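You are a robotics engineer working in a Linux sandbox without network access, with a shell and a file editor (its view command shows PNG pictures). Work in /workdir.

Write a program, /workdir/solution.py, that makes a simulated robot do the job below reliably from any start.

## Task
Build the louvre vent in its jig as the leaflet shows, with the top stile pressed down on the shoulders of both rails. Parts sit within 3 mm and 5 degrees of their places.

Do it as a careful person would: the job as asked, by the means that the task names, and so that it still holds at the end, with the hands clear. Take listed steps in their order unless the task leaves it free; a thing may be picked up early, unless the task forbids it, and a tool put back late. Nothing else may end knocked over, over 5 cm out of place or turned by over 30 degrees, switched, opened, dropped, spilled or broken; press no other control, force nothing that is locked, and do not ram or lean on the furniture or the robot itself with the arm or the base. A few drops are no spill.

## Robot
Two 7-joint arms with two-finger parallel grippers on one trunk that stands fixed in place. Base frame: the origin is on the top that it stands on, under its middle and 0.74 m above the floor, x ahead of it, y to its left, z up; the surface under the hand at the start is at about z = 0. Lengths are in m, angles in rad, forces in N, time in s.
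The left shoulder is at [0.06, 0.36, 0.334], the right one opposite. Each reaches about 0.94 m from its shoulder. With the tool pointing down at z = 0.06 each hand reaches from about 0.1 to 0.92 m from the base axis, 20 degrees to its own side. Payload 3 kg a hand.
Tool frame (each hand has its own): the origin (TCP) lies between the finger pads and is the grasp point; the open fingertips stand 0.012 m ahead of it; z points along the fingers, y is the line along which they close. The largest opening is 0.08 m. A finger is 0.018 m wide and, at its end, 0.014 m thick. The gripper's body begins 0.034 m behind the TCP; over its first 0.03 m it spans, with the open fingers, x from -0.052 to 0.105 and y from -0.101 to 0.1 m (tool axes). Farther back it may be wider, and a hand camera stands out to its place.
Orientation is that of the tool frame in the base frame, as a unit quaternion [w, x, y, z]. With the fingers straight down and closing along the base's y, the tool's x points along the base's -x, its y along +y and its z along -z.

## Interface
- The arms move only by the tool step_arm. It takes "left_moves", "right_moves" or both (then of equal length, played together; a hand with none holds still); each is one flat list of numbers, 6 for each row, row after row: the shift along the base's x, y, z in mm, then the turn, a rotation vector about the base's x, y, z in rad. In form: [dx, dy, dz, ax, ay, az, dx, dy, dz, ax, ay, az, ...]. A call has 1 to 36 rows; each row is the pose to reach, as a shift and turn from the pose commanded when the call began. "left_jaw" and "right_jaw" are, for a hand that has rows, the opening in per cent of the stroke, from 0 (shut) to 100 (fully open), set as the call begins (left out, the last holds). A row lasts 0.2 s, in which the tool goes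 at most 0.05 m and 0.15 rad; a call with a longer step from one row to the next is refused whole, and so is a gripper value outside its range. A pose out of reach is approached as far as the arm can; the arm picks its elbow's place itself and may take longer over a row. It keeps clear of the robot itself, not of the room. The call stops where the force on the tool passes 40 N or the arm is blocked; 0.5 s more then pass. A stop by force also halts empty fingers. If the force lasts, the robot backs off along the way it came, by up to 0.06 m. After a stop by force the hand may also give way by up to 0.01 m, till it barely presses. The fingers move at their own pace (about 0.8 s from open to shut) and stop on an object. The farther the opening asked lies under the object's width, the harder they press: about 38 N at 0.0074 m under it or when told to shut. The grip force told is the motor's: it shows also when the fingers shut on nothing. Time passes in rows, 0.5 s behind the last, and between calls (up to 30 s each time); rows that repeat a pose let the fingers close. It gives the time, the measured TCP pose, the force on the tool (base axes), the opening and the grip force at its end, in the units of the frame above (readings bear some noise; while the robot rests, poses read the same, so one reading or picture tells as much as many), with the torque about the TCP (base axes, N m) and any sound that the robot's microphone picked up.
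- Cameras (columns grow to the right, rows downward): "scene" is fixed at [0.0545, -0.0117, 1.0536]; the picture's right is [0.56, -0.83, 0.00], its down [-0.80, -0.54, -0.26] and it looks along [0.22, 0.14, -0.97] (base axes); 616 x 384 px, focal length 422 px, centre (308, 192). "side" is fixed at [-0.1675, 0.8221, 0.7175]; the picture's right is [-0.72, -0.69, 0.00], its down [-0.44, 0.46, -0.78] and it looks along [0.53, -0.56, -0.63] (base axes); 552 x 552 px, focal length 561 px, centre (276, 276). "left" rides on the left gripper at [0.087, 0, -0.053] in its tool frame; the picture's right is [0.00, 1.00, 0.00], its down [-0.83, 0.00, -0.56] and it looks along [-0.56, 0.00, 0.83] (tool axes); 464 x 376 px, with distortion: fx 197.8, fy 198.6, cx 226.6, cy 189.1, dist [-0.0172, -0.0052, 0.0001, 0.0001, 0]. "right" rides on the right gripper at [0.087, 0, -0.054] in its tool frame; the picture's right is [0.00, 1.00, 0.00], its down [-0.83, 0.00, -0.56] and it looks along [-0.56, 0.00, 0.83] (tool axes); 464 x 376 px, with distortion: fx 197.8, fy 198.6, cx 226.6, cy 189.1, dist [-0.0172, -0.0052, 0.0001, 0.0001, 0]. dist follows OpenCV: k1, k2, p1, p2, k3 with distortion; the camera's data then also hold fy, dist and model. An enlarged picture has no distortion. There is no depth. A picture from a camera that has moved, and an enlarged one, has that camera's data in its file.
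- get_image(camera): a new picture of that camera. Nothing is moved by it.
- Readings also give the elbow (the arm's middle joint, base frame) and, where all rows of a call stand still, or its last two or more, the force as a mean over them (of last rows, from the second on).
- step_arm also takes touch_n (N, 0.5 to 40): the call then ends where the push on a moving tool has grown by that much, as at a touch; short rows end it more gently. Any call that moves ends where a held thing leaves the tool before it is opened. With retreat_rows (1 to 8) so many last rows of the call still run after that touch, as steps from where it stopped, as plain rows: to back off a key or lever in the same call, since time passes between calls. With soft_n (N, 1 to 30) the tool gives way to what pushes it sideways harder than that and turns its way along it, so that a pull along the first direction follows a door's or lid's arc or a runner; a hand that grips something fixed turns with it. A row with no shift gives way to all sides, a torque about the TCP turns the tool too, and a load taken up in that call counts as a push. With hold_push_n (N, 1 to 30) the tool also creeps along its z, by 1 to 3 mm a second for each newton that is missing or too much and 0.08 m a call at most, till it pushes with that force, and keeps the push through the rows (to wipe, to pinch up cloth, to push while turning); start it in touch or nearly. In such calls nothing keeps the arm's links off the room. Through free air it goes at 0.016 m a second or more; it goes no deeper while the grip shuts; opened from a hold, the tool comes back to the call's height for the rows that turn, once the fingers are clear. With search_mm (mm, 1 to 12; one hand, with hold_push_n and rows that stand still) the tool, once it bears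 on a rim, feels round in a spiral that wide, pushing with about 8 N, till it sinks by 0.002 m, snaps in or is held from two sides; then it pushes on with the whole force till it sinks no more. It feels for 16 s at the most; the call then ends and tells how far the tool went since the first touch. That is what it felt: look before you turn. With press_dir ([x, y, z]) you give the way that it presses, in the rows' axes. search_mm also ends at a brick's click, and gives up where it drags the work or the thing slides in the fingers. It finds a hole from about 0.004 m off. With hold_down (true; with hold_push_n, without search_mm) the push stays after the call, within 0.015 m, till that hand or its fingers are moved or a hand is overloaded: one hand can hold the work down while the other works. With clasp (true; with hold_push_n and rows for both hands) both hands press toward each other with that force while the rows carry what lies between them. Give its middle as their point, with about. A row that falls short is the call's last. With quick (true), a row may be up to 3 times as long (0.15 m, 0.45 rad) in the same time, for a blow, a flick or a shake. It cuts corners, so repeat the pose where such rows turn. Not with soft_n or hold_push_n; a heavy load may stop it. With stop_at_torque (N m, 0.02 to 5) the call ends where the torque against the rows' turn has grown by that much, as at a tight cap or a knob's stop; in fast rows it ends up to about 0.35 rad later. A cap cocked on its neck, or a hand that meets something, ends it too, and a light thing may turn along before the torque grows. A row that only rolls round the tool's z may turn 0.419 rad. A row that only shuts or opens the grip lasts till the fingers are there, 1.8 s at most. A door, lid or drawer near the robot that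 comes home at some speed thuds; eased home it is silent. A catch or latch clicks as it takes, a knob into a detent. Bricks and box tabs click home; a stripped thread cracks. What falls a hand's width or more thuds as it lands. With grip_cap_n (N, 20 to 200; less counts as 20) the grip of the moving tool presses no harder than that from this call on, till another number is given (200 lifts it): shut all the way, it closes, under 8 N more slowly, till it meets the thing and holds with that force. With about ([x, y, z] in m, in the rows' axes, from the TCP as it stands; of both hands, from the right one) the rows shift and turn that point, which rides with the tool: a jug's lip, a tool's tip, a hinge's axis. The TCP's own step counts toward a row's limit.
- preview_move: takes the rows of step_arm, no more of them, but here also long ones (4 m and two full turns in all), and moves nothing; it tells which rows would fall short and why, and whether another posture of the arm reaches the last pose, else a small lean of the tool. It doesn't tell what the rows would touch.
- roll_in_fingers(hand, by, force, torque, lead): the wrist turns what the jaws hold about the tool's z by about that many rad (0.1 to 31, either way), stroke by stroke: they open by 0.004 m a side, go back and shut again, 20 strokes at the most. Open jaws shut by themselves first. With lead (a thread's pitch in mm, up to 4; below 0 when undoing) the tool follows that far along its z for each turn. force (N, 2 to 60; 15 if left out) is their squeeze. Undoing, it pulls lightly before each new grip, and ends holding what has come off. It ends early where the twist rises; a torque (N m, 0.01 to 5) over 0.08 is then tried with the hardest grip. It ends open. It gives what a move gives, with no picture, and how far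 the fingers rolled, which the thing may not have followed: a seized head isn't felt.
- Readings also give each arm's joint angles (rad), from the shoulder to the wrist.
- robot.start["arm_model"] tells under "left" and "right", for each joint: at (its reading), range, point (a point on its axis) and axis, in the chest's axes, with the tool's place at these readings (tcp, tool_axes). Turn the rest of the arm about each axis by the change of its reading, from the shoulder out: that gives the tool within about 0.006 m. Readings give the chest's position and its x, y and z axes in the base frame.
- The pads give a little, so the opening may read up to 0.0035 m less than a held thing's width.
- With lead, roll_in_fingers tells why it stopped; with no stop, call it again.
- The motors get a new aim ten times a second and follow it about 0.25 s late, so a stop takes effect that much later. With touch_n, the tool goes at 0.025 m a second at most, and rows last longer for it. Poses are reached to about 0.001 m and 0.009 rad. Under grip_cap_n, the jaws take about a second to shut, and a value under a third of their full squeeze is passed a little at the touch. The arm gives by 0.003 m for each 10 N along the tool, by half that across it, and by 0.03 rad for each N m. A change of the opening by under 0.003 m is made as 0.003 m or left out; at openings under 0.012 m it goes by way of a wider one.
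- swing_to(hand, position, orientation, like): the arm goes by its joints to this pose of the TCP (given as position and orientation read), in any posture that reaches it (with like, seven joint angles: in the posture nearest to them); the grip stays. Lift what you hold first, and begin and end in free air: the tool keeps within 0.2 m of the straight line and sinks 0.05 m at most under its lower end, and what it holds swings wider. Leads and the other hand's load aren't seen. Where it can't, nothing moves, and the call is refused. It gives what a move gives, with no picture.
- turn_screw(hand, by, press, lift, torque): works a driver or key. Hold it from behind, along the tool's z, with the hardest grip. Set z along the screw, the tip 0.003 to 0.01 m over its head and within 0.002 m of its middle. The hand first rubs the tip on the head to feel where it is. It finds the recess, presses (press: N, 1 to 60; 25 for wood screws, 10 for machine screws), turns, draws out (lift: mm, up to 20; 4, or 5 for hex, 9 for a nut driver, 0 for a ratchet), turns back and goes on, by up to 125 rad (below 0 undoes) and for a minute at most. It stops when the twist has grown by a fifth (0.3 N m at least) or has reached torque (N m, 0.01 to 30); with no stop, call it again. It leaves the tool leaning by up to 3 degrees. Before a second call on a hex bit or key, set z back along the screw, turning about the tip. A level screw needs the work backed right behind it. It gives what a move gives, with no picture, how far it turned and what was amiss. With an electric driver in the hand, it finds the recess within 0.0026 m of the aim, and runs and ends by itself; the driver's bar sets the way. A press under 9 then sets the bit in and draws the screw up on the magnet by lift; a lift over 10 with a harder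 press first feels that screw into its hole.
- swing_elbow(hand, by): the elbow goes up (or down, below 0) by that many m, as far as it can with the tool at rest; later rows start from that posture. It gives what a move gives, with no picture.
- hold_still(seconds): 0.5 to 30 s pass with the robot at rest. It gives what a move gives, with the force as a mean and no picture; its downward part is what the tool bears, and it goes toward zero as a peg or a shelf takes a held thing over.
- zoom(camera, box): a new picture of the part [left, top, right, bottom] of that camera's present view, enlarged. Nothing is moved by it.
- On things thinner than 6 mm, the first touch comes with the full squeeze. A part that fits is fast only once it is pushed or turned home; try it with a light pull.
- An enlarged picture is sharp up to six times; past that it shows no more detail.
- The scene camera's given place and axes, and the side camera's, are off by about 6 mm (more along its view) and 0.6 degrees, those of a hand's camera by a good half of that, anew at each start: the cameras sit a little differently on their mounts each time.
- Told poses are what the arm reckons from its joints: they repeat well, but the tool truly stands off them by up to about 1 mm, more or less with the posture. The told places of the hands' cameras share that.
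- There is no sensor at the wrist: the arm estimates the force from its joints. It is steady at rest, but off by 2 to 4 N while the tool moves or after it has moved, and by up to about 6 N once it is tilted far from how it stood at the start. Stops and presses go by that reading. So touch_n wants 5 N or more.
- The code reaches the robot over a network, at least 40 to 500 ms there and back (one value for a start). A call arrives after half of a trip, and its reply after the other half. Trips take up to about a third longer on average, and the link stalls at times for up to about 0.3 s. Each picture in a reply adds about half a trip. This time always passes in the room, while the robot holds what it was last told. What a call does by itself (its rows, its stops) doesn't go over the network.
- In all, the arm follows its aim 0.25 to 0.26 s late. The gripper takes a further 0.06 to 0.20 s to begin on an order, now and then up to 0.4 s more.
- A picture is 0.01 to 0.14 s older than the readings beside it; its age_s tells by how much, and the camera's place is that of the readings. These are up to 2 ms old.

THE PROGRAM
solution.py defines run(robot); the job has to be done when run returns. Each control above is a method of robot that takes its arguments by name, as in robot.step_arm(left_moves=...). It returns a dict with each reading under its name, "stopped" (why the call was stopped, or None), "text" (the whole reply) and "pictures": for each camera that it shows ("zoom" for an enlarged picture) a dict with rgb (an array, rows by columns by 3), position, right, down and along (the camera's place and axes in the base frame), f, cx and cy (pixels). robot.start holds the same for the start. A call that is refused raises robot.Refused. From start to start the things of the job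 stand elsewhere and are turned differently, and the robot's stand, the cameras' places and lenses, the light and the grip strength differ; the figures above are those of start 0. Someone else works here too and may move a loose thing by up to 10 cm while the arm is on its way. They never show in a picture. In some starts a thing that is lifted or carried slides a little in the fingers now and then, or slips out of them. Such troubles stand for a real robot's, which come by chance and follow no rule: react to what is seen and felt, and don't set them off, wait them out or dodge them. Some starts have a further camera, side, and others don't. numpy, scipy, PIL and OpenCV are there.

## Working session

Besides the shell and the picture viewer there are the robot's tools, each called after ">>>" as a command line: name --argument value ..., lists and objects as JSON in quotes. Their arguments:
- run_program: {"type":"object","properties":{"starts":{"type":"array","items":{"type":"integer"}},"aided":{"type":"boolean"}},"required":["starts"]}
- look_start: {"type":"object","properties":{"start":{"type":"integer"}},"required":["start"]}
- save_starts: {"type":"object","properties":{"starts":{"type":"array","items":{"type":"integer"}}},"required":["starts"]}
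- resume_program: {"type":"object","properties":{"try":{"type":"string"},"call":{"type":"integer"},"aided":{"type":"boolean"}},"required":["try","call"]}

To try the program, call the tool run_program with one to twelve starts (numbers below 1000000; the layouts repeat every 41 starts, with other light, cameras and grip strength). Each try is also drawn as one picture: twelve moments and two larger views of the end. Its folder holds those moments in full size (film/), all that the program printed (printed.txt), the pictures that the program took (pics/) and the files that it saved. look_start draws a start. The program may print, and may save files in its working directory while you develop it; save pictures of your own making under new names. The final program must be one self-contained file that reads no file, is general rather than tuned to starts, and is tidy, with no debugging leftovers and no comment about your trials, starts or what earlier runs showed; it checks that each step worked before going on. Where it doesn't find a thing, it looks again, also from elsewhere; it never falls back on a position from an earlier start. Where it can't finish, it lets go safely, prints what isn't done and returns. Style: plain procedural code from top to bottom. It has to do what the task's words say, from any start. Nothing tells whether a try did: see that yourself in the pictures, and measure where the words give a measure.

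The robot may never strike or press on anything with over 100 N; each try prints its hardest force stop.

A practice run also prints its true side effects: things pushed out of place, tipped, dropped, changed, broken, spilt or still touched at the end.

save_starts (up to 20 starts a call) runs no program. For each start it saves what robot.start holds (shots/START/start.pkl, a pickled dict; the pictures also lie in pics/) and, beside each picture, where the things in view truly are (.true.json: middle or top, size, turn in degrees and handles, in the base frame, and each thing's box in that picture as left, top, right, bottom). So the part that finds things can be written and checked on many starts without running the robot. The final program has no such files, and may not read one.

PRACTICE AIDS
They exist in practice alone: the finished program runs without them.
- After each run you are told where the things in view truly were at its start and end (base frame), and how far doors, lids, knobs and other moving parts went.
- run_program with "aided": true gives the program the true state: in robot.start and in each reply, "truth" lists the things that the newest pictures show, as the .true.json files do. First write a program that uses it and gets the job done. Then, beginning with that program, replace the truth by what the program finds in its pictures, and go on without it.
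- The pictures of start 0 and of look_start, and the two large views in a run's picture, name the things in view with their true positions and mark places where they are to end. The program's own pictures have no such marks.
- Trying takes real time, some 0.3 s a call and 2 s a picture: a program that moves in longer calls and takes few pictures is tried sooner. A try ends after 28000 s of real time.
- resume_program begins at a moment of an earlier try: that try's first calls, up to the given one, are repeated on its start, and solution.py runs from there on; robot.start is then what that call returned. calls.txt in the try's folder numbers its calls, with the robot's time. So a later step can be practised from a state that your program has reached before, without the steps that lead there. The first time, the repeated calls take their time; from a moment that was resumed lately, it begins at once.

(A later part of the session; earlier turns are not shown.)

```bash
cd /workdir; cat src/e_fit.py src/f_find.py src/g_act.py
```

```text
# ---------------------------------------------------------------- measuring things in pictures

TINTS = dict(wood=(0.28, -0.45), slat=(0.31, -0.39), green=(-0.11, -0.27))
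SAMPLE_STEP = 6


def project(view, points):
    """The pixels at which a view shows the points, and their distance along it."""
    local = (points - view.pose[:3, 3]) @ view.pose[:3, :3]
    return view.centre + view.f * local[..., :2] / np.maximum(local[..., 2:], 0.01), local[..., 2]


def rays(view, pixels):
    return np.c_[(pixels - view.centre) / view.f, np.ones(len(pixels))] @ view.pose[:3, :3].T


def in_frame(view, pixels, border=0):
    return np.all((pixels >= border) & (pixels <= np.array(view.rgb.shape[1::-1]) - 1 - border), axis=-1)


def sample(image, pixels):
    pixels = np.clip(pixels, -9, 9999).astype(np.float32)
    return cv2.remap(image, pixels[..., 0], pixels[..., 1], cv2.INTER_LINEAR)


def likeness(rgb, colour):
    """How well white-balanced pixels (1 is the table's brightness) match a colour, from 0 to 1."""
    if colour == "paper":
        return np.clip((rgb[..., 1] - 0.6) / 0.3, 0, 1)
    rgb, tint = rgb + 0.02, np.array(TINTS[colour], np.float32)
    red, blue = np.log(rgb[..., 0] / rgb[..., 1]), np.log(rgb[..., 2] / rgb[..., 1])
    depth = (red * tint[0] + blue * tint[1]) / (tint @ tint)
    stray = (red * tint[1] - blue * tint[0]) / length(tint)
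    score = np.clip((depth - 0.3) / 0.3, 0, 1) * np.clip((0.22 - np.abs(stray)) / 0.1, 0, 1)
    return score * np.clip((1.05 - rgb[..., 1]) / 0.3, 0, 1) if colour == "slat" else score


def visible_samples(model, T, view, covers):
    """Points on the model's edges that the view shows, their edges' numbers, and how these edges' faces are turned to it.

    The points lie closer together where an edge is nearer to the camera.
    """
    edges, eye = model.edges, view.pose[:3, 3]
    local_eye = apply(inv(T), eye)
    ways = unit(edges[:, 1] - edges[:, 0])
    runs = dot(edges[:, :2] - local_eye, ways[:, None])
    distances = np.maximum(length(np.cross(edges[:, 0] - local_eye, ways)), MM * view.f / SAMPLE_STEP)
    first, last = np.arcsinh(runs.T / distances)
    counts = np.round((last - first) * view.f / SAMPLE_STEP).astype(int)
    index = np.repeat(np.arange(len(edges)), counts)
    share = np.concatenate([np.arange(1, n + 1) / (n + 1) for n in counts])
    run = distances[index] * np.sinh(first[index] + share * (last - first)[index]) - runs[index, 0]
    points = edges[index, 0] + run[:, None] * ways[index]
    toward = unit(local_eye - points)
    facing = dot(edges[index, 2:], toward[:, None])
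    keep = np.where(model.hollow[index], (facing[:, 0] > 0.12) & (toward[:, 2] * np.sign(points[:, 2]) > 0.3),
                    facing.max(1) > 0.12)
    pixels, depth = project(view, apply(T, points))
    keep &= in_frame(view, pixels, 5) & (depth > 0.02)
    for k in range(1 + model.owner.max()):
        keep[keep] &= ~(hidden(points[keep], local_eye, model.boxes[k, None]) & (model.owner[index[keep]] != k))
    keep[keep] &= ~hidden(apply(T, points[keep]), eye, np.concatenate([covers, view.covers]))
    return points[keep], index[keep], facing[keep]


def edge_candidates(model, T, view, covers, spread):
    """Searches across each visible edge of the model for the edges in the picture that it may be."""
    points, index, facing = visible_samples(model, T, view, covers)
    if len(points) < 4:
        return None
    edges, rows = model.edges[index], np.arange(len(points))
    pixels, depth = project(view, apply(T, points))
    tangent = unit(project(view, apply(T, points + 0.01 * (edges[:, 1] - edges[:, 0])))[0] - pixels)
    front, back = edges[rows, 2 + facing.argmax(1)], edges[rows, 3 - facing.argmax(1)]
    inward = project(view, apply(T, points + MM * unit(front * dot(front, back)[:, None] - back)))[0] - pixels
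    normal = tangent[:, ::-1] * [1, -1]
    normal *= np.where(dot(inward, normal) > 0, -1, 1)[:, None]
    outline = (facing.min(1) < 0) & ~model.hollow[index]
    ends = outline & (np.abs(unit(edges[:, 1] - edges[:, 0])[:, model.half.argmax()]) < 0.5)

    gradient = np.c_[normal, -dot(normal, pixels
                                  - view.centre) / view.f] * (view.f / depth)[:, None] @ view.pose[:3, :3].T
    jacobian = np.c_[gradient, np.cross(points @ T[:3, :3].T, gradient)]
    reach = int(np.clip(3 * length(jacobian @ spread).max() + 3, 4, 90))

    steps = np.arange(-reach - 4, reach + 5)
    line = pixels[:, None] + steps[None, :, None] * normal[:, None]
    profile = np.mean([sample(view.rgb, line + k * tangent[:, None]) for k in (-2, -1, 0, 1, 2)], 0)
    contrast = length(profile[:, 2:] - profile[:, :-2]) / (profile[:, 1:-1].mean(2) + 0.15)
    before, middle, after = contrast[:, 2:-4], contrast[:, 3:-3], contrast[:, 4:-2]
    match = likeness(profile, model.colour)
    inside, outside = np.maximum(match[:, 2:-6], match[:, 1:-7]), match[:, 7:-1]
    weight = middle ** 2 / (middle ** 2 + 0.08 ** 2) * inside * np.where(outline[:, None], 1 - 0.55 * outside, 0.6)
    weight *= (middle > before) & (middle >= after) & in_frame(view, line[:, 4:-4], 3)
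    offset = steps[4:-4] + 0.5 * (before - after) / np.minimum(before - 2 * middle + after, -1e-6)
    best = np.argsort(-weight, axis=1)[:, :6]
    return outline, ends, jacobian, np.take_along_axis(offset, best, 1), np.take_along_axis(weight, best, 1)


def nearest_edges(offsets, weights, expected, width):
    """For each guess and sample: the offset of the likeliest edge, and its weight."""
    weights = weights * np.exp(-0.5 * ((offsets - expected[..., None]) / width) ** 2)
    return offsets[np.arange(len(offsets)), weights.argmax(-1)], weights.max(-1)


def doubt(shift_mm, turn_deg, axes=np.eye(3), lever=(0, 0, 0)):
    """Likely errors of a pose along 'axes', as columns. It turns about the point that lies 'lever' from its origin."""
    spread = np.zeros((6, 6))
    spread[:3, :3], spread[3:, 3:] = axes * np.multiply(shift_mm, MM), axes * np.multiply(turn_deg, DEG)
    spread[:3, 3:] = np.cross(lever, spread[3:, 3:].T).T
    return spread


def fit(model, T, views, spread, covers):
    """Lays the model's edges on those in the views. Gives the pose, a merit, and the share of the outline that was found.

    As 'sides' that share is plain; as 'outline' it is lowered where the thing's ends were not found.
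    """
    random = np.random.default_rng(0)
    state, rest = np.zeros(6), 1.0
    for guesses in (48, 12, 1):
        found = [edge_candidates(model, moved(T, spread @ state), view, covers, spread * rest) for view in views]
        if not any(found):
            return Record(pose=T, sides=0.0, outline=0.0, merit=-np.inf, count=0)
        outline, ends, effect, offsets, weights = map(np.concatenate, zip(*filter(None, found)))
        jacobian = effect @ spread
        trials = random.normal(size=(guesses, 6)) * rest * 1.2
        trials[0] = 0
        for width in np.r_[np.geomspace(np.clip(np.median(length(jacobian)) * rest * 0.6, 1.5, 14), 1, 10), 1, 1]:
            offset, weight = nearest_edges(offsets, weights, trials @ jacobian.T, width)
            weighted = (weight * 0.3 / width ** 2)[..., None] * jacobian
            trials = np.linalg.solve(weighted.swapaxes(1, 2) @ jacobian + np.eye(6),
                                     (np.einsum("gnj,gn->gj", weighted, offset) - state)[..., None])[..., 0]
        weight = nearest_edges(offsets, weights, trials @ jacobian.T, 1.2)[1]
        best = np.argmax(weight.sum(1) - 1.5 * dot(trials + state, trials + state))
        state, weight, rest = state + trials[best], weight[best], rest * 0.2
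    seen = weight > 0.15
    sides, ends_share = seen[outline].sum() / (outline.sum() + 3), (seen[ends].sum() + 2) / (ends.sum() + 3)
    return Record(pose=moved(T, spread @ state), merit=np.sum(weight - 0.12),
                  information=(0.3 * weight[:, None] * effect).T @ effect,
                  sides=sides, outline=min(sides, ends_share + 0.3), count=outline.sum())


# ---------------------------------------------------------------- finding things

def masked(view, boxes):
    """The pixels in which the view shows any of the boxes."""
    height, width = view.rgb.shape[:2]
    pixels = np.stack(np.meshgrid(np.arange(1, width, 3), np.arange(1, height, 3)), -1)
    mask = hidden(view.pose[:3, 3] + 2 * rays(view, pixels.reshape(-1, 2)), view.pose[:3, 3], boxes)
    return cv2.resize(mask.reshape(pixels.shape[:2]).astype(np.float32), (width, height)) > 0.2


def evidence(view, model, known):
    """How each pixel speaks for a further thing of this kind, from -1 to 1."""
    if model is LEAFLET:
        blank = cv2.morphologyEx(cv2.GaussianBlur(view.rgb, (0, 0), 1), cv2.MORPH_CLOSE, np.ones((15, 15)))
        printed = 13 * cv2.GaussianBlur(np.float32(view.rgb[..., 2] < 0.75 * blank[..., 2]), (0, 0), 11)
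        bright, warm = 6 * (blank[..., 2] - 0.8), 25 * (blank[..., 0] / blank[..., 2] - 1)
        result = np.clip(np.minimum.reduce([printed, bright, warm]), 0, 1) - 0.35
    else:
        match = {colour: likeness(view.rgb, colour) for colour in TINTS}
        result = match[model.colour] * (1 - 0.6 * cv2.GaussianBlur(match[model.colour], (0, 0), view.f / 10)) + np.maximum.reduce(list(match.values())) - 1
        known = [thing for thing in known if (thing.model.colour == "green") == (model.colour == "green")]
    result[masked(view, np.concatenate([view.covers, boxes_of(known)]))] = 0
    return cv2.GaussianBlur(result.astype(np.float32), (0, 0), 1)


def reach_down(model, T):
    """How far the part reaches below its middle."""
    return -(T[..., 2, :3] @ model.edges[~model.hollow, 0].T).min(-1)


def lying(model, states):
    """Poses for rows of x, y, height of the lowest point, yaw, pitch and roll."""
    x, y, lift, yaw, pitch, roll = np.moveaxis(states, -1, 0)
    T = flat(x, y, lift, yaw) @ turn(Y, pitch) @ turn(X, roll) @ model.rest
    return T if model is LEAFLET else raised(T, reach_down(model, T))


def skin(model):
    """Points spread evenly just inside the model's edges."""
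    edges = model.edges[~model.hollow, :2]
    lengths = length(edges[:, 1] - edges[:, 0])
    marks = np.c_[lengths.cumsum() - lengths, lengths.cumsum() - 1e-9].ravel()
    return 0.92 * np.stack([np.interp(np.linspace(0, lengths.sum(), 40), marks, edges[..., k].ravel())
                            for k in range(3)], -1)


def seen_at(views, maps, points):
    """What each view's map holds where it shows the points."""
    return np.array([sample(image, project(view, points)[0]) for view, image in zip(views, maps)])


def search(model, views, known):
    """The poses at which a further thing of this kind best explains the views, best first."""
    random, count = np.random.default_rng(len(known)), 12000
    maps, spots = [evidence(view, model, known) for view in views], skin(model)
    free = np.array([1, 1, 1, 1, 1, 1] if len(model.grips) else [1, 1, 0, 1, 0, 0])
    states = random.uniform((0.1, -0.5, -0.25, -np.pi, -np.pi / 2, -np.pi / 2),
                            (0.8, 0.6, 0.15, np.pi, np.pi / 2, np.pi / 2), (count, 6)) * free
    states[:, 2] = np.maximum(states[:, 2], 0) ** 2 / 0.15
    states[::2, 2:] = states[::2, 2:] * [0, 1, 0, 0] + np.outer(random.integers(2, size=count // 2),
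                                                                [0, 0, 0, np.pi / 2]) * free[2:]
    if model is LEAFLET:
        states[:, 3] /= 5
        spots = np.r_[spots, random.uniform(-0.9, 0.9, (60, 3)) * model.half]
    else:
        eyes, ways = [], []
        for view, image in zip(views, maps):
            ways.append(rays(view, np.argwhere(image > 0.3)[:, ::-1]))
            eyes.append(np.tile(view.pose[:3, 3], (len(ways[-1]), 1)))
        eyes, ways = np.concatenate(eyes), np.concatenate(ways)
        on_table = np.flatnonzero((ways[:, 2] < 0) & np.all(np.abs((eyes - ways * (eyes / ways)[:, 2:])[:, :2] - [0.35, 0.08]) < [0.5, 0.68], 1))
        if not len(on_table):
            return []
        chosen = random.choice(on_table, count)
        states[:, :2] = (eyes[chosen] + ways[chosen] * ((lying(model, states)[:, 2, 3] - eyes[chosen, 2]) / ways[chosen, 2])[:, None])[:, :2]

    def rate(states):
        score = seen_at(views, maps, apply(lying(model, states), spots)).mean((0, 2))
        return score - 0.02 * np.tanh(states[:, 2] / 0.01 + np.abs(states[:, 4]) / 0.1) - 0.3 * states[:, 2]

    def best_apart(states, scores, most):
        poses, kept = lying(model, states), []
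        marks = np.c_[poses[:, :3, 3], 0.03 * np.cos(2 * states[:, 3]), 0.03 * np.sin(2 * states[:, 3])]
        while len(kept) < most and np.isfinite(scores).any():
            kept.append(scores.argmax())
            scores = np.where(length(marks - marks[kept[-1]]) < 0.03, -np.inf, scores)
        return states[kept]

    states = best_apart(states, rate(states), 40)
    for size in np.geomspace(1, 0.1, 16):
        steps = random.normal(size=(len(states), 24, 6)) * [0.015, 0.015, 0.015, 0.15, 0.2, 0.4] * free * size
        tried = states[:, None] + steps * (random.random(steps.shape) < np.linspace(0, 0.9, 24)[:, None])
        tried[..., 2] = np.maximum(tried[..., 2], 0)
        states = tried[np.arange(len(tried)), rate(tried.reshape(-1, 6)).reshape(len(tried), -1).argmax(1)]
    return lying(model, best_apart(states, rate(states), 4))


def measure(model, T, views, covers, rough=1.0):
    """Fits a thing that stands or lies somewhere near T, trying each way that it may be rolled."""
    level = doubt(np.array([3, 3, 1.5]) * rough, np.array([0.2, 0.2, 2]) * rough)
    if len(model.grips):
        T = T @ inv(model.rest)
        square = pose(T[:3, 3] * [1, 1, 0], axes_along(Z, np.cross(Z, T[:3, 0]) + 1e-9))
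        tilted = pose(T[:3, 3], axes_along(np.cross(T[:3, 0], square[:3, 1]), square[:3, 1]))
        rolls = turn(X, np.arange(8 // len(model.symmetries)) * np.pi / 2) @ model.rest
        starts = raised(square @ rolls, reach_down(model, rolls)) if abs(T[2, 0]) < 0.2 and T[2, 3] < 0.04 else []
    else:
        starts = T @ shift(y=np.arange(-3, 4) * 0.02 if model is LEAFLET else np.zeros(1))
    results = [fit(model, start, views, level, covers) for start in starts]
    for result in results:
        result.merit *= 1.15
    if len(model.grips) and all(result.outline < 0.8 for result in results):
        free = doubt(3 * rough, np.array([10, 2, 2]) * rough, T[:3, :3])
        results += [fit(model, start, views, free, covers) for start in np.concatenate([T @ rolls, tilted @ rolls])]
    return max(results, key=lambda result: result.merit)


# ---------------------------------------------------------------- moving and looking

def forget(job, thing):
    """Marks a thing as one to be looked for, first round the place where it was."""
    job.things.remove(thing)
    job.last_seen, job.searches = thing.pose[:3, 3] * [1, 1, 0], 0


def note(job, reply):
    """Takes in the readings, and raises where a held part has gone."""
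    job.stopped = reply.get("stopped")
    if "left the tool" in (job.stopped or ""):
        name = "right" if "right" in job.stopped else "left"
        reply = job.robot.step_arm(**{name + "_moves": [0.0] * 24, name + "_jaw": 0})
    for arm in job.arms:
        w, x, y, z = reply[arm.name + "_orientation"]
        arm.told = pose(reply[arm.name + "_position"], Rotation.from_quat([x, y, z, w]).as_matrix())
        arm.joints, arm.force = np.array(reply[arm.name + "_joint angles"]), np.array(reply[arm.name + "_force"])
        arm.opening = reply[arm.name + "_finger_gap"]
        if arm.load:
            arm.load.pose = arm.told @ inv(arm.grip)
    for arm in job.arms:
        if arm.load and arm.opening < 0.4 * arm.width:
            part, arm.load, arm.aim = arm.load, None, arm.told
            if arm.other.load is not part:
                forget(job, part)
            raise Setback(f"the {part.model.name} slipped out of the {arm.name} hand")


def go(job, arm, goal, step=0.015, rest=0, opening=None, **options):
    """Moves the tool straight to the goal, or through a list of poses. Tells whether it got there without a stop."""
    start, rows = arm.aim, [arm.aim]
    for end in np.reshape(goal, (-1, 4, 4)):
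        way = difference(rows[-1], end)
        count = int(np.ceil(max(length(way[:3]) / step, length(way[3:]) / (6 * min(step, 0.02)), 0.5)))
        rows += list(moved(rows[-1], np.outer(np.arange(1, count + 1) / count, way)))
    rows = rows[1:] + rows[-1:] * rest
    rows = np.array(rows)[np.unique(np.linspace(0, len(rows) - 1, 36).round().astype(int))]
    options[arm.name + "_moves"] = (difference(start, rows) * [1000, 1000, 1000, 1, 1, 1]).ravel().tolist()
    if opening is not None:
        options[arm.name + "_jaw"] = float(np.clip(opening / 0.08 * 100, 0, 100))
    note(job, job.robot.step_arm(**options))
    way, got = difference(start, rows[-1]), difference(start, arm.told)
    arm.aim = moved(start, way * dot(got[:3], way[:3]) / max(dot(way[:3], way[:3]), 1e-9)) if job.stopped else rows[-1]
    if length(difference(arm.aim, arm.told)[:3]) > 0.002:
        arm.aim = arm.told
    return not job.stopped and length(difference(rows[-1], arm.told)[:3]) < 0.005


def feel(job, arm, goal, force=8.0, step=0.005):
    """Moves slowly toward the goal till something is touched. Gives how far short of it the tool ends."""
    go(job, arm, goal, step=step, rest=1, touch_n=force)
    return length((goal - arm.told)[:3, 3])


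def set_jaws(job, arm, opening):
    go(job, arm, arm.aim, rest=2, opening=opening)


def swing(job, arm, joints):
    """One straight joint move, in halves where the tool would stray too far from a straight line."""
    tools = tool_at(arm, np.linspace(arm.joints, joints, 21))
    places = tools[:, :3, 3]
    if length(places - np.linspace(places[0], places[-1],
                                   21)).max() > 0.15 or places[:, 2].min() < places[[0, -1], 2].min() - 0.035:
        swing(job, arm, (arm.joints + joints) / 2)
        swing(job, arm, joints)
        return
    x, y, z, w = Rotation.from_matrix(tools[-1, :3, :3]).as_quat().tolist()
    arm.trail = [arm.joints] + arm.trail[:7]
    note(job, job.robot.swing_to(hand=arm.name, position=places[-1].tolist(),
                                 orientation=[w, x, y, z], like=joints.tolist()))
    arm.aim = arm.told if job.stopped else tools[-1]
    if job.stopped or length(arm.told[:3, 3] - places[-1]) > 0.005:
        raise Setback(f"the {arm.name} arm was stopped on its way: {job.stopped}")


def travel(job, arm, joints):
    if np.abs(arm.joints - joints).max() > 0.01:
        for waypoint in plan_route(job, arm, joints):
            swing(job, arm, waypoint)


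def parked(arm):
    return np.abs(arm.joints - PARK).max() < 0.15


def park(job, arm):
    if not parked(arm):
        travel(job, arm, PARK)


def look(job, arm, points=None):
    """A view from the hand's camera: all of it, or enlarged round the points."""
    lens = arm.lens
    size, corner = np.array(lens["rgb"].shape[1::-1], float), np.zeros(2)
    extent = size
    if points is not None:
        pixels = np.clip(project(Record(pose=arm.told @ MOUNT, f=lens["f"], centre=np.array([lens["cx"], lens["cy"]])),
                                 points)[0], 0, size)
        extent = size * np.clip(1.15 * (np.ptp(pixels, axis=0) / size).max() + 0.04, 0.2, 1)
        corner = np.clip((pixels.min(0) + pixels.max(0) - extent) / 2, 0, size - extent)
    picture = job.robot.zoom(camera=arm.name, box=np.r_[np.ceil(corner),
                                                        np.floor(corner + extent)].tolist())["pictures"]["zoom"]
    told = pose(picture["position"], Rotation.from_matrix(np.array([picture["right"], picture["down"], picture["along"]]).T).as_matrix())
    covers = [gripper_boxes(arm.told, arm.opening)[:5], link_boxes(arm, arm.joints)[:4], arm.base, CAMERA_POST,
              gripper_boxes(arm.other.told, arm.other.opening), link_boxes(arm.other, arm.other.joints), arm.other.base]
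    correction = arm.parked_correction if parked(arm) else arm.correction
    view = Record(arm=arm, told=told, pose=told @ correction, f=picture["f"],
                  centre=np.array([picture["cx"], picture["cy"]]) - 0.5,
                  rgb=cv2.GaussianBlur(picture["rgb"].astype(np.float32), (0, 0), 0.6), covers=np.concatenate(covers))
    if arm.white is None:
        arm.white = table_colour(view)
    view.rgb /= arm.white
    return view


def table_colour(view):
    """The colour of the bare, grey table in a view of it."""
    spots = np.stack(np.meshgrid(np.linspace(0.12, 0.55, 60), np.linspace(-0.4, 0.5, 120), 0), -1).reshape(-1, 3)
    pixels = project(view, spots)[0]
    colours = sample(view.rgb, pixels[None, in_frame(view, pixels) & ~hidden(spots, view.pose[:3, 3], view.covers)])[0] + 1
    warmth = colours[:, 0] / colours[:, 2]
    return np.median(colours[warmth < np.quantile(warmth, 0.6)], axis=0)


def looking_down(x, y, z, yaw, tilt):
    """The tool pose whose camera stands at x, y, z and looks 'tilt' off straight down, toward 'yaw'."""
    return flat(x, y, z, yaw - np.pi / 2) @ turn(X, np.pi + tilt) @ turn(Z, np.pi) @ inv(MOUNT)
```

```bash
cd /workdir; cat src/h_know.py
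```

```text
# ---------------------------------------------------------------- knowing where everything is

SURVEY = ((0.36, 0.14, 0.5, 22), (0.24, 0.06, 0.52, 0), (0.32, 0.45, 0.52, 8))
UNSEEN_THINGS = Record(model=Record(boxes=block((0.2, 1), (-0.6, 0.9), (0, 0.28))[None]), pose=np.eye(4))


def all_of(job, model):
    return [thing for thing in job.things if thing.model is model]


def corners(thing):
    return apply(thing.pose, thing.model.edges[~thing.model.hollow, 0])


def others(job, *things):
    return boxes_of([thing for thing in job.things if thing not in things])


def top_of(model, T):
    return T[2, 3] + reach_down(model, T)


def occupant(job, model, seat, proud=0.002):
    """The part that sits in this seat, or stands in it up to 'proud' too high."""
    for part in all_of(job, model):
        errors = difference(seat @ model.symmetries, part.pose)
        if (length(errors[0, :2]) < 0.005 and -0.004 < top_of(model, part.pose) - top_of(model, seat) < proud
                and length(errors[:, 3:]).min() < 5 * DEG and not any(arm.load is part for arm in job.arms)):
            return part
    return None


def steps_of(job):
    """The steps of the leaflet in their order: the kind of part, its seats, and how deep it goes into them."""
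    pocket = raised(job.jig.pose, 0.024)
    bottom = occupant(job, STILE, pocket)
    base = bottom.pose if bottom else pocket
    slots = sorted(raised(base @ SLOTS, 0.055), key=lambda slot: -slot[1, 3])
    return ([Record(name="the bottom stile", model=STILE, seats=pocket[None], depth=0.012)]
            + [Record(name=f"slat {k + 1}", model=SLAT, seats=slot[None], depth=0.024) for k, slot in enumerate(slots)]
            + [Record(name="the rails", model=RAIL, seats=raised(base @ MORTISES, 0.055), depth=0.024),
               Record(name="the top stile", model=STILE, seats=raised(base, 0.134)[None], depth=0.024)])


def built_in(job):
    return list(filter(None, (occupant(job, step.model, seat) for step in steps_of(job) for seat in step.seats)))


def loose(job, model):
    """The parts of this kind that are not built in, the nearest to the jig first."""
    seated = built_in(job)
    return sorted((part for part in all_of(job, model) if part not in seated),
                  key=lambda part: length((part.pose - job.jig.pose)[:2, 3]))


def fit_standing(job, part, views):
    """Fits a slat or rail that stands in a hole, where it may lean and stand proud."""
    T = part.pose
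    return fit(part.model, T, views, doubt((1, 1, 2), (1.5, 1.5, 1), T[:3, :3], -0.067 * np.sign(T[2, 2]) * T[:3, 2]),
               others(job, part))


def add_thing(job, model, T):
    job.things.append(Record(model=model, pose=T, studied=False, setbacks=0))
    return job.things[-1]


def find_in_rack(job, views):
    """Takes in the slats that stand in the rack. They tell which way its slots run, as its square outline doesn't."""
    rack, options = all_of(job, RACK)[0], []
    for T in rack.pose @ turn(Z, np.array([0, np.pi / 2])):
        seats = [seat for seat in raised(T @ RACK_SLOTS, 0.052) if not occupant(job, SLAT, seat, 0.02)]
        trial = [add_thing(job, SLAT, seat) for seat in seats]
        results = [result for result in (fit_standing(job, slat, views) for slat in trial) if result.outline > 0.45]
        job.things = [thing for thing in job.things if thing not in trial]
        options.append((-len(seats), sum(result.merit for result in results), T, results))
    rack.pose, results = max(options, key=lambda option: option[:2])[2:]
    for result in sorted(results, key=lambda result: -result.merit)[:KIT[SLAT] - len(all_of(job, SLAT))]:
        add_thing(job, SLAT, result.pose).studied = True


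def find(job, model, views):
    """Takes in one further thing of this kind, where the views show one."""
    covers = others(job)
    results = [measure(model, T, views, covers, 1.5) for T in search(model, views, job.things)]
    if len(model.grips):
        seats = [seat for step in steps_of(job) if step.model is model
                 for seat in step.seats if not occupant(job, model, seat, 0.02)]
        results += [fit(model, raised(seat, proud), views, doubt((1.5, 1.5, 3), 1), covers)
                    for seat in seats for proud in (0, 0.011, 0.022)]
    solid, supports = boxes_of(all_of(job, model) + all_of(job, LEAFLET)), np.r_[TABLE, CAMERA_POST, covers]
    results = [result for result in results if result.outline > 0.5 and result.merit > 20
               and clearance(carried(result.pose, model.boxes[:1]), solid) > -0.005
               and clearance(carried(result.pose, model.boxes), supports) < 0.006]
    if results:
        add_thing(job, model, max(results, key=lambda result: result.merit).pose)
    return bool(results)


def missing(job):
    return [model for model, count in KIT.items() if len(all_of(job, model)) < count]


def find_missing(job, views):
    for model in missing(job):
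        if model is SLAT and all_of(job, RACK):
            find_in_rack(job, views)
    for model in sorted(missing(job), key=lambda model: model is SLAT):
        while model in missing(job) and find(job, model, views):
            job.jig = all_of(job, JIG)[0]
        if model is RACK and all_of(job, RACK):
            find_in_rack(job, views)
        if not job.jig:
            return


def survey(job, scatter):
    """Wide views of the whole table from above, with both hands."""
    views = []
    job.things.append(UNSEEN_THINGS)
    try:
        for arm in job.arms:
            park(job, arm.other)
            for x, y, z, tilt in SURVEY + scatter * job.random.uniform(-1, 1, (len(SURVEY), 4)) * [0.12, 0.12, 0.03, 12]:
                tool = looking_down(x, 0.05 + y * np.sign(arm.points[0, 1]), z, 0, tilt * DEG)
                costs, joints = add_postures(job, arm, np.array([[tool, tool]]), np.zeros(1), obstacles_for(job, arm))
                if np.isfinite(costs[0]):
                    travel(job, arm, joints[0, 0])
                    views.append(look(job, arm))
    finally:
        job.things.remove(UNSEEN_THINGS)
    return views


def tour(job, arms, points, covers, distance, count):
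    """Takes the better placed of these arms to stations round the points, and gives it at each of them."""
    plans = {arm: plan_looks(job, arm, points, covers, distance, count) for arm in arms}
    arm = min(arms, key=lambda arm: sum(cost - 20 for cost, _ in plans[arm])
              + 0.3 * np.abs(arm.other.joints - PARK).max())
    park(job, arm.other)
    for _, joints in plans[arm]:
        travel(job, arm, joints)
        yield arm


def take_stock(job):
    """Looks for whatever is missing: round the place where it was, then over the whole table, each time from elsewhere."""
    while (missing(job) or not job.calibrated) and job.searches < 5:
        job.searches += 1
        for arm in job.arms:
            if arm.told[2, 3] < 0.22:
                feel(job, arm, raised(arm.aim, 0.22 - arm.told[2, 3]), 15)
        if job.last_seen is not None:
            area = job.last_seen + np.c_[CORNERS * 0.06, np.full(4, 0.02)]
            find_missing(job, [look(job, arm) for arm in tour(job, job.arms, area, others(job), 0.36, 3)])
        if missing(job):
            views = survey(job, job.searches > 1 or job.calibrated)
            find_missing(job, views)
            tall_things_known = not {LEAFLET, SLAT} & set(missing(job))
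            if job.jig and not job.calibrated and (tall_things_known or job.searches > 2):
                calibrate(job, views)


def calibrate(job, wide_views):
    """Finds from views of the jig how the hand cameras truly sit, at work and when parked, and measures everything anew."""
    jig, sightings = job.jig, []
    for arm in job.arms:
        for _ in tour(job, [arm], corners(jig), others(job, jig), 0.24, 4):
            view = look(job, arm, corners(jig))
            seen = fit(JIG, jig.pose, [view], doubt(5, 1), others(job, jig))
            if seen.outline > 0.5:
                noise = doubt(0.5, 0.1, lever=(view.pose - jig.pose)[:3, 3])
                sightings.append((view, seen.pose, np.linalg.inv(np.linalg.cholesky(np.linalg.inv(seen.information + 100 * np.eye(6)) + noise @ noise.T))))
    if min(sum(view.arm is arm for view, _, _ in sightings) for arm in job.arms) < 2:
        job.things, job.jig = [], None
        raise Setback("the jig was not seen well enough")

    def unpacked(values):
        place = flat(*(jig.pose[:2, 3] + values[:2]), 0, np.arctan2(jig.pose[1, 0], jig.pose[0, 0]) + values[2])
        return place, dict(zip(job.arms, moved(np.eye(4), values[3:].reshape(2, 6))))

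    def errors(values):
        place, corrections = unpacked(values)
        return np.concatenate([weights @ difference(seen, view.pose @ inv(view.told @ corrections[view.arm]) @ place)
                               for view, seen, weights in sightings]
                              + [values[3:] / np.tile([0.004] * 3 + [0.006] * 3, 2)])

    jig.pose, corrections = unpacked(least_squares(errors, np.zeros(15), x_scale=MM, loss="soft_l1", f_scale=2).x)
    for arm in job.arms:
        arm.correction = arm.parked_correction = corrections[arm]
        park(job, arm)
    for arm in job.arms:
        view = look(job, arm, corners(jig))
        seen = fit(JIG, jig.pose, [view], doubt(0.7, 0.3, lever=(view.pose - jig.pose)[:3, 3]), others(job, jig))
        if seen.outline > 0.5:
            arm.parked_correction = inv(view.told) @ jig.pose @ inv(seen.pose) @ view.pose
    for view in wide_views:
        view.pose = view.told @ view.arm.correction
    job.things, job.calibrated, job.searches = [jig], True, 1
    find_missing(job, wide_views)


def study(job, part):
    """Measures a loose part from near by."""
    covers = others(job, part)
    views = [look(job, arm, apply(part.pose, 1.2 * part.model.edges[:, 0]))
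             for arm in tour(job, job.arms, corners(part), covers, 0.27, 2)]
    result = measure(part.model, part.pose, views, covers)
    if result.outline < 0.6:
        forget(job, part)
        raise Setback(f"the {part.model.name} is not where it was")
    part.pose, part.studied = result.pose, True


def work_views(job, points, without=None):
    """Views of these points from both hands, each shifted so that it shows the jig and its stile just where they are known to be."""
    views = [look(job, arm, points) for arm in job.arms]
    for view, mark in itertools.product(views, (job.jig, occupant(job, STILE, raised(job.jig.pose, 0.024)))):
        if mark and mark is not without:
            seen = fit(mark.model, mark.pose, [view], doubt(0.8, 0.02), others(job, mark))
            if seen.merit > 15:
                view.pose = mark.pose @ inv(seen.pose) @ view.pose
    return views


def measure_load(job, arm, mouth=None):
    """Finds how the part sits in the fingers, and to the mouth of its seat. The pads hold it square, but it may slide and turn between them."""
    part, model, grip = arm.load, arm.load.model, arm.grip
    closing, lengthwise = np.round(grip[:3, 1]), np.eye(3)[model.half.argmax()]
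    pad_axes = axes_along(np.cross(lengthwise, closing), closing)
    squared = arm.told @ inv(pose(grip[:3, 3] * (1 - np.abs(closing)),
                                  axes_along(grip[:3, 2] * (1 - np.abs(closing)), closing)))

    def play(T, scale):
        return doubt((2 * scale, 1, 2 * scale), (0.1, 2 * scale, 0.6), T[:3, :3] @ pad_axes, (arm.told - T)[:3, 3])

    def near_views(T):
        part.pose = T
        return [look(job, each, corners(part))
                for each in job.arms] if mouth is None else work_views(job, np.r_[corners(part), mouth])

    views, covers = near_views(squared), others(job, part)
    result = fit(model, squared, views, play(squared, 1), covers)
    if result.outline < 0.75:
        wide = [look(job, each) for each in job.arms]
        maps = [evidence(view, model, [thing for thing in job.things if thing is not part]) for view in wide]
        along_pads, across_pads, angles = job.random.normal(size=(3, 6000)) * job.random.uniform(0.2, 1, 6000) * [[0.05], [0.01], [0.5]]
        slid = arm.told @ turn(Y, angles) @ inv(arm.told) @ squared @ pose(np.c_[along_pads, across_pads] @ pad_axes[:, ::2].T)
        likely = slid[np.argsort(-seen_at(wide, maps, apply(slid, skin(model))).mean((0, 2)))[[0, 1, 2, 4, 8, 16]]]
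        results = [fit(model, T, views + wide, play(T, 2.5), covers) for T in [squared, *likely]]
        results[0].merit *= 1.05
        best = max(results, key=lambda result: result.merit).pose
        result = fit(model, best, near_views(best), play(best, 1), covers)
    if result.sides < 0.55:
        raise Setback(f"the {model.name} in the {arm.name} hand was not seen well enough")
    part.pose, arm.grip = result.pose, inv(result.pose) @ arm.told
    change = difference(grip, arm.grip)
    return length(change[:3]) < 0.006 and length(change[3:]) < 5 * DEG
```

```bash
cd /workdir; cat src/i_job.py; cat dev/wrap.py; cat dev/ed.py
```

```text
# ---------------------------------------------------------------- handling parts

def let_go(job, arm, spare, back):
    arm.load = None
    set_jaws(job, arm, arm.width + spare)
    feel(job, arm, arm.aim @ shift(z=-back), 12)


def close_on(job, arm, part, number):
    """Takes hold of the part, which lies before the open fingers, with its grip of this number."""
    grip, width = part.model.grips[number], part.model.widths[number]
    goal, start = part.pose @ grip, arm.aim
    feel(job, arm, goal @ shift(z=0.015 - BACK_OFF))
    if feel(job, arm, goal) < 0.004:
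        opening = arm.opening
        go(job, arm, arm.aim, rest=4, opening=0)
        if -0.005 < arm.opening - width < 0.003:
            arm.load, arm.grip, arm.width = part, grip @ inv(goal) @ arm.told, width
            return
        set_jaws(job, arm, opening)
    feel(job, arm, start, 15)
    if arm.other.load is not part:
        forget(job, part)
    raise Setback(f"the {arm.name} hand did not get hold of the {part.model.name}")


def look_again(job, arm, part):
    """Checks from the hand's place that a loose part still lies where it was."""
    view = look(job, arm, apply(part.pose, 1.3 * part.model.edges[:, 0]))
    standing = abs(part.pose[2, part.model.half.argmax()]) > 0.95
    result = fit_standing(job, part, [view]) if standing else fit(part.model, part.pose, [view], doubt((4, 4, 1), (0.5, 0.5, 2)), others(job, part))
    if result.count > 20 and result.outline < 0.55:
        forget(job, part)
        raise Setback(f"the {part.model.name} is not where it was")
    change, part.pose = difference(part.pose, result.pose), result.pose
    if length(change[:3]) > 0.005 or length(change[3:]) > 5 * DEG:
        part.studied = False
        raise Setback(f"the {part.model.name} has shifted")


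def pick(job, part, plan):
    arm = plan.arm
    park(job, arm.other)
    set_jaws(job, arm, plan.picks.openings[plan.given])
    travel(job, arm, plan.picks.joints[plan.given])
    look_again(job, arm, part)
    close_on(job, arm, part, plan.given)
    if feel(job, arm, raised(arm.aim, LIFT), 25) > 0.02:
        let_go(job, arm, 0.01, 0.05)
        forget(job, part)
        raise Setback(f"the {part.model.name} did not come up")
    measure_load(job, arm)


def hand_over(job, part, plan):
    giver, taker = plan.arm, plan.arm.other
    park(job, taker)
    travel(job, giver, plan.meeting.giver)
    opening = part.model.widths[plan.taken] + 0.024
    set_jaws(job, taker, opening)
    travel(job, taker, plan.meeting.taker)
    as_planned = measure_load(job, giver)
    hand = gripper_boxes(part.pose @ part.model.grips[plan.taken] @ shift(z=np.linspace(-BACK_OFF, 0, 5)), opening)
    if not as_planned or clearance(hand, gripper_boxes(giver.told, giver.opening + 0.012)).min() < 0.004:
        raise Setback(f"the {part.model.name} has slid in the {giver.name} hand")
    close_on(job, taker, part, plan.taken)
    let_go(job, giver, 0.012, BACK_OFF)
    park(job, giver)


def drag(job, part, plan):
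    """Draws a lying part along the table with shut fingertips."""
    arm = plan.arm
    park(job, arm.other)
    set_jaws(job, arm, 0)
    travel(job, arm, plan.joints)
    look_again(job, arm, part)
    spot = part.pose @ plan.spot
    feel(job, arm, spot @ shift(z=-0.03))
    feel(job, arm, spot @ shift(z=0.006), 6, 0.003)
    if length((arm.told - spot)[:3, 3]) < 0.0055:
        go(job, arm, plan.slide @ arm.aim, step=0.006, hold_push_n=7, press_dir=[0, 0, -1])
        part.pose = plan.slide @ part.pose
    feel(job, arm, arm.told @ shift(z=-BACK_OFF), 20)
    forget(job, part)


def fetch(job, step):
    """Picks up a part for this step, or else draws one to where it can be picked up."""
    parts = loose(job, step.model)
    for part in parts:
        if not part.studied:
            study(job, part)
        plan = plan_transfer(job, part, step)
        if plan:
            return pick(job, part, plan)
    for part in parts:
        plan = plan_drag(job, part, step)
        if plan:
            return drag(job, part, plan)
    raise Setback(f"no {step.model.name} can be picked up")


def height_over(part, seat):
    return part.pose[2, 3] - seat[2, 3]


def wiggle(job, arm):
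    """Presses the held part down lightly and works it to and fro, so that it slides off the chamfer that it has caught on."""
    twist = min(2.5 * DEG, 1.5 * MM / arm.load.model.half[0])
    strokes = np.diag([2 * MM, 1.5 * MM, twist])[:, None] * np.array([0, 1, 1, 0, -1, -1])[:, None]
    x, y, yaw = strokes.reshape(-1, 3).T
    go(job, arm, np.r_[arm.aim @ inv(arm.grip) @ flat(x, y, 0, yaw) @ arm.grip, [arm.aim]],
       rest=1, hold_push_n=12, press_dir=[0, 0, -1])
    go(job, arm, raised(arm.aim, 0.005))


def put(job, part, step, plan):
    """Lowers the held part into its seat, pushes it home and lets go."""
    arm, model, seat = plan.arm, part.model, plan.puts.seats[plan.given]
    hover = raised(seat, step.depth + HOVER)
    mouth = apply(pose(seat[:3, 3] - (reach_down(model, seat) - step.depth) * Z), np.c_[CORNERS * 0.035, np.zeros(4)])
    park(job, arm.other)
    travel(job, arm, plan.puts.joints[plan.given])
    for _ in range(2):
        for _ in range(3):
            if not measure_load(job, arm, np.r_[mouth, mouth * [1, 1, 0]]):
                raise Setback(f"the {model.name} has slid in the {arm.name} hand")
            error = difference(part.pose, hover)
            if length(error[:3]) < 0.002 and length(error[3:]) < 1 * DEG:
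                break
            feel(job, arm, hover @ arm.grip)
        goal = seat @ arm.grip
        feel(job, arm, raised(goal, step.depth + 0.003), 15)
        feel(job, arm, raised(goal, -0.013), 18, 0.002)
        for _ in range(2):
            if 0.002 < height_over(part, seat) < step.depth + 0.002:
                wiggle(job, arm)
                feel(job, arm, raised(goal, -0.013), 15, 0.002)
        if height_over(part, seat) < step.depth - 0.008:
            break
        feel(job, arm, hover @ arm.grip, 25)
    else:
        raise Setback(f"{step.name} did not go in")
    let_go(job, arm, 0.007, 0.05)
    check_seated(job, part, raised(seat, max(height_over(part, seat), 0)))
    if step.name == "the top stile":
        press(job, part, seat)


def check_seated(job, part, place):
    """Measures a part that has been let go or pressed in its seat."""
    part.pose = place
    views = work_views(job, np.r_[corners(part), corners(part) * [1, 1, 0]], part)
    result = fit(STILE, place, views, doubt((1, 1, 2), 0.7),
                 others(job, part)) if part.model is STILE else fit_standing(job, part, views)
    part.pose, part.studied = result.pose, True
    if result.outline < 0.5:
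        forget(job, part)
        raise Setback(f"the {part.model.name} is not in its seat")


def press(job, part, seat):
    """Presses a part that stands in its seat home with shut fingertips: a stile at both its ends."""
    for x in (-0.112, 0.112) if part.model is STILE else (0,):
        spot = apply(part.pose, (x, 0, 0)) + reach_down(part.model, seat) * Z
        arm, joints = plan_press(job, part, spot)
        park(job, arm.other)
        set_jaws(job, arm, 0)
        travel(job, arm, joints)
        above = arm.aim
        feel(job, arm, raised(above, -0.03))
        feel(job, arm, raised(above, -0.055 - height_over(part, seat)), 15 if part.model is SLAT else 30, 0.002)
        feel(job, arm, above, 20)
    check_seated(job, part, raised(part.pose, -height_over(part, seat) / 2))


def set_down(job, arm):
    """Lays the held part on a free piece of the table: flat where the grip allows it, else as it hangs."""
    part, model, count = arm.load, arm.load.model, 150
    spots = flat(*job.random.uniform(*work_area(job), (count, 3)).T, job.random.uniform(-np.pi, np.pi, count))
    for axes in (turn(X, job.random.integers(4, size=count) * np.pi / 2) @ model.rest, pose(axes=part.pose[:3, :3])):
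        seats = raised(spots @ axes, reach_down(model, spots @ axes))
        seats = seats[clearance(carried(seats, model.boxes), obstacles_for(job, arm, part)[1:]) >= FAR]
        puts = plan_puts(job, arm, part, seats, 0.05, arm.grip[None], np.array([arm.width]), 65 * DEG)
        if np.isfinite(puts.costs[0]):
            park(job, arm.other)
            travel(job, arm, puts.joints[0])
            feel(job, arm, raised(puts.seats[0], 0.03) @ arm.grip, 6)
            break
    feel(job, arm, raised(arm.aim, -arm.aim[2, 3]), 6)
    let_go(job, arm, 0.012, 0.05)
    forget(job, part)


# ---------------------------------------------------------------- the job

def open_steps(job):
    """The steps that are not done, each with its empty seats."""
    steps = steps_of(job)
    for step in steps:
        step.seats = np.array([seat for seat in step.seats if not occupant(job, step.model, seat)])
    return [step for step in steps if len(step.seats)]


def work_on(job, step):
    """Does the next thing that this step needs."""
    for arm in job.arms:
        if arm.load:
            plan = arm.load.model is step.model and arm.load.setbacks < 5 and plan_transfer(job, arm.load, step)
            if not plan:
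                return set_down(job, arm)
            return hand_over(job, arm.load, plan) if plan.meeting else put(job, arm.load, step, plan)
    for seat in step.seats:
        part = occupant(job, step.model, seat, step.depth - 0.005)
        if part:
            return press(job, part, seat)
    return fetch(job, step)


def build(job):
    """Works through the steps till all are done, a part cannot be found, or a step has been tried in vain for too long."""
    fewest_empty, tries = np.inf, 0
    while tries < 30:
        tries += 1
        job.chance += tries > 4
        try:
            if not any(arm.load for arm in job.arms):
                take_stock(job)
            if not job.calibrated:
                return
            for part in built_in(job):
                if not part.studied:
                    check_seated(job, part, part.pose)
            steps = open_steps(job)
            if not steps or not loose(job, steps[0].model):
                return
            empty = sum(len(step.seats) for step in steps)
            if empty < fewest_empty:
                fewest_empty, tries, job.chance = empty, 0, 0
            work_on(job, steps[0])
        except (Setback, job.robot.Refused) as trouble:
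            print(trouble)
            job.chance += 1
            for arm in job.arms:
                if arm.load:
                    arm.load.setbacks += 1


def finish(job):
    """Lays down what the hands still hold, takes them clear and tells what is not done."""
    for arm in job.arms * 3:
        try:
            if arm.load:
                set_down(job, arm)
            park(job, arm)
        except (Setback, job.robot.Refused) as trouble:
            print(trouble)
    undone = [step.name for step in open_steps(job)] if job.calibrated else ["everything, as the jig was not found"]
    print("Not done: " + ", ".join(undone) if undone else "The vent is built.")


def run(robot):
    np.seterr(all="ignore")
    arms = [read_arm(robot.start, name) for name in ("left", "right")]
    arms[0].other, arms[1].other = arms[1], arms[0]
    job = Record(robot=robot, arms=arms, things=[], jig=None, calibrated=False, last_seen=None,
                 searches=0, chance=0, random=np.random.default_rng(0))
    note(job, robot.start)
    for arm in arms:
        arm.aim = arm.told
        go(job, arm, raised(arm.aim, 0.4 - arm.aim[2, 3]), step=0.04)
    try:
        build(job)
    finally:
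        finish(job)


# ======== development wrapper
import time as _t, pickle as _p, functools as _f
np.set_printoptions(precision=1, suppress=True, linewidth=220)
_S = Record(job=None, n=0, depth=0, clock=0.0, truth=[], calls=0)
_SW = []; _RF = []; _LOG = open('log.txt', 'w'); _print = print
def _log(*a): _print('%6.1f' % _S.clock, '  ' * _S.depth + ' '.join(str(x) for x in a), flush=True, file=_LOG)
def print(*a): _log('PRINT', *a); _print('%.0f' % _S.clock, *a)
def _mm(v): return np.round(np.asarray(v) * 1000, 1)
_note = note
def note(job, reply):
    _S.job, _S.clock = job, reply['clock']
    if reply.get('stopped') and 'as much as was asked' not in reply['stopped']: _log('STOP', reply['stopped'], 'gaps', reply['left_finger_gap'], reply['right_finger_gap'])
    _note(job, reply)
def _true(model, T):
    key = {'stile': 'stile', 'rail': 'vent rail', 'slat': 'louvre slat'}.get(model.name)
    c = [np.array(t['centre']) for t in _S.truth if key and key in t['name']]
    return '' if not c else 'true-err %s' % _mm(T[:3, 3] - min(c, key=lambda p: length(p - T[:3, 3])))
def _draw(view, model, T, covers):
    im = np.clip(view.rgb * 150, 0, 255).astype(np.uint8)[..., ::-1].copy()
    pts = visible_samples(model, T, view, covers)[0]
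    for p in project(view, apply(T, pts))[0]: cv2.circle(im, tuple(np.round(p * 4).astype(int).tolist()), 3, (0, 255, 255), -1, cv2.LINE_AA, 2)
    return im
def _save(tag, views, model, T, covers):
    _S.n += 1
    if views: cv2.imwrite('f%03d_%s.jpg' % (_S.n, tag), np.hstack([_draw(v, model, T, covers) for v in views[:3]]))
    return 'f%03d' % _S.n
_fit = fit
def fit(model, T, views, spread, covers):
    r = _fit(model, T, views, spread, covers)
    import sys
    fr = sys._getframe(1); names = []
    while fr and len(names) < 4: names.append(fr.f_code.co_name); fr = fr.f_back
    if not set(names) & {'measure', 'find', 'find_in_rack'}:
        who = [n for n in names if n not in ('fit_standing', '<listcomp>', '<genexpr>')][0]
        d = difference(T, r.pose)
        tag = _save(who + '_' + model.name, views, model, r.pose, covers) if who != 'work_views' or length(d[:3]) > 0.002 else ''
        if tag and r.outline < 0.7: _p.dump((model.name, T, [dict(v.__dict__, arm=v.arm.name, rgb=v.rgb.astype(np.float16)) for v in views], spread, covers), open(tag + '.pkl', 'wb'))
        if tag: _log('fit', who, model.name, tag, 'out %.2f sides %.2f n %d merit %.0f' % (r.outline, r.sides, r.count, r.merit), 'd', _mm(d[:3]), d[3:] / DEG, _true(model, r.pose) if who != 'work_views' else '')
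    return r
_measure = measure
def measure(model, T, views, covers, rough=1.0):
    r = _measure(model, T, views, covers, rough)
    if rough == 1.0: _log('measure', model.name, _save('study', views, model, r.pose, covers), 'out %.2f sides %.2f merit %.0f' % (r.outline, r.sides, r.merit), _mm(r.pose[:3, 3]), 'up', r.pose[2, :3], _true(model, r.pose))
    return r
_feel = feel
def feel(job, arm, goal, force=8.0, step=0.005):
    r = _feel(job, arm, goal, force, step)
    if job.stopped or r > 0.002: _log('feel', arm.name, 'F', force, 'short', _mm(r), 'at', _mm(arm.told[:3, 3]), 'force', arm.force, 'load', _mm(arm.load.pose[:3, 3]) if arm.load else '')
    return r
def _traced(name, show):
    fn = globals()[name]
    def inner(*a, **k):
        _log(name, show(*a)); _S.depth += 1
        try: return fn(*a, **k)
        finally: _S.depth -= 1
    globals()[name] = inner
def _g(T): return '%s z%s y%s' % (_mm(T[:3, 3]), T[:3, 2], T[:3, 1])
_traced('survey', lambda job, s: s)
_traced('study', lambda job, part: part.model.name)
_traced('pick', lambda job, part, plan: '%s %s at %s grip %s cost %.1f' % (plan.arm.name, part.model.name, _mm(part.pose[:3, 3]), _g(part.model.grips[plan.given]), plan.cost))
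_traced('hand_over', lambda job, part, plan: '%s %s grip %s cost %.1f' % (plan.arm.name, part.model.name, _g(part.model.grips[plan.taken]), plan.cost))
_traced('put', lambda job, part, step, plan: '%s %s cost %.1f' % (plan.arm.name, step.name, plan.cost))
_traced('drag', lambda job, part, plan: '%s %s %s cost %.1f' % (plan.arm.name, part.model.name, _mm(plan.slide[:3, 3]), plan.cost))
_traced('press', lambda job, part, seat: '%s proud %s' % (part.model.name, _mm(part.pose[2, 3] - seat[2, 3])))
_traced('wiggle', lambda job, arm: arm.name)
_traced('set_down', lambda job, arm: arm.name)
_close_on = close_on
def close_on(job, arm, part, number):
    _close_on(job, arm, part, number); _log('closed', arm.name, 'gap', _mm(arm.opening), 'of', _mm(arm.width))
_calibrate = calibrate
def calibrate(job, views):
    _calibrate(job, views); _log('calibrated jig', _mm(job.jig.pose[:3, 3]), [_mm(difference(np.eye(4), a.correction)) for a in job.arms], 'parked', [_mm(difference(a.correction, a.parked_correction)) for a in job.arms])
_find_missing = find_missing
def find_missing(job, views):
    before = list(job.things); t = _t.process_time()
    _p.dump(([dict(v.__dict__, arm=v.arm.name) for v in views], [(t_.model.name, t_.pose) for t_ in job.things]), open('views%04d.pkl' % _S.clock, 'wb')) if job.calibrated and len(job.things) > 1 else None
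    _find_missing(job, views)
    _log('found (%.0f s)' % (_t.process_time() - t), '; '.join('%s %s' % (x.model.name, _mm(x.pose[:3, 3]).round()) for x in job.things if x not in before and job.calibrated), 'missing', [m.name for m in missing(job)])
_run = run
def run(robot):
    class R:
        start, Refused = robot.start, robot.Refused
        def __getattr__(self, n):
            def call(**k):
                _S.calls += 1
                job = _S.job
                if n == 'swing_to':
                    arm = [a for a in job.arms if a.name == k['hand']][0]; q0, t0 = arm.joints.copy(), _S.clock
                try: r = getattr(robot, n)(**k)
                except robot.Refused as e:
                    if n == 'swing_to':
                        _RF.append(dict(arm=arm.name, q0=q0, like=np.array(k['like']), other=arm.other.joints, t=t0, opening=arm.opening, oopening=arm.other.opening, text=str(e)))
                        _p.dump(_RF, open('refused.pkl', 'wb'))
                    raise
                if n == 'swing_to':
                    q1, like = np.array(r[arm.name + '_joint angles']), np.array(k['like'])
                    way = tool_at(arm, np.linspace(q0, like, 30))[:, :3, 3]
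                    _SW.append(dict(arm=arm.name, q0=q0, like=like, q1=q1, t0=t0, t1=r['clock'], text=r['text'][:300], stopped=r.get('stopped'), path=length(np.diff(way, axis=0)).sum(), load=arm.load.model.name if arm.load else None,
                                    grip=arm.grip, opening=arm.opening, other=arm.other.joints, things=[(x.model.name, x.pose) for x in job.things] if r.get('stopped') else None))
                    _p.dump(_SW, open('swings.pkl', 'wb'))
                    if np.abs(q1 - like).max() > 0.05: _log('SWING', arm.name, 'off', np.round(q1 - like, 2).tolist())
                t = r.get('truth')
                if t: _S.truth = t['things'] if isinstance(t, dict) else t
                return r
            return call
    t0 = _t.time(); _run(R())
    print('cpu %.0f s' % _t.process_time(), 'real %.0f s' % (_t.time() - t0), 'calls', _S.calls)
def sub(f, a, b, n=1):
    s = open('/workdir/src/' + f).read()
    assert s.count(a) >= 1, (f, a)
    assert n == 0 or s.count(a) == n, (f, a, s.count(a))
    open('/workdir/src/' + f, 'w').write(s.replace(a, b))
def cut(f, a, b, new):
    s = open('/workdir/src/' + f).read()
    i = s.index(a); j = s.index(b, i) if b else len(s)
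    open('/workdir/src/' + f, 'w').write(s[:i] + new + s[j:])
```

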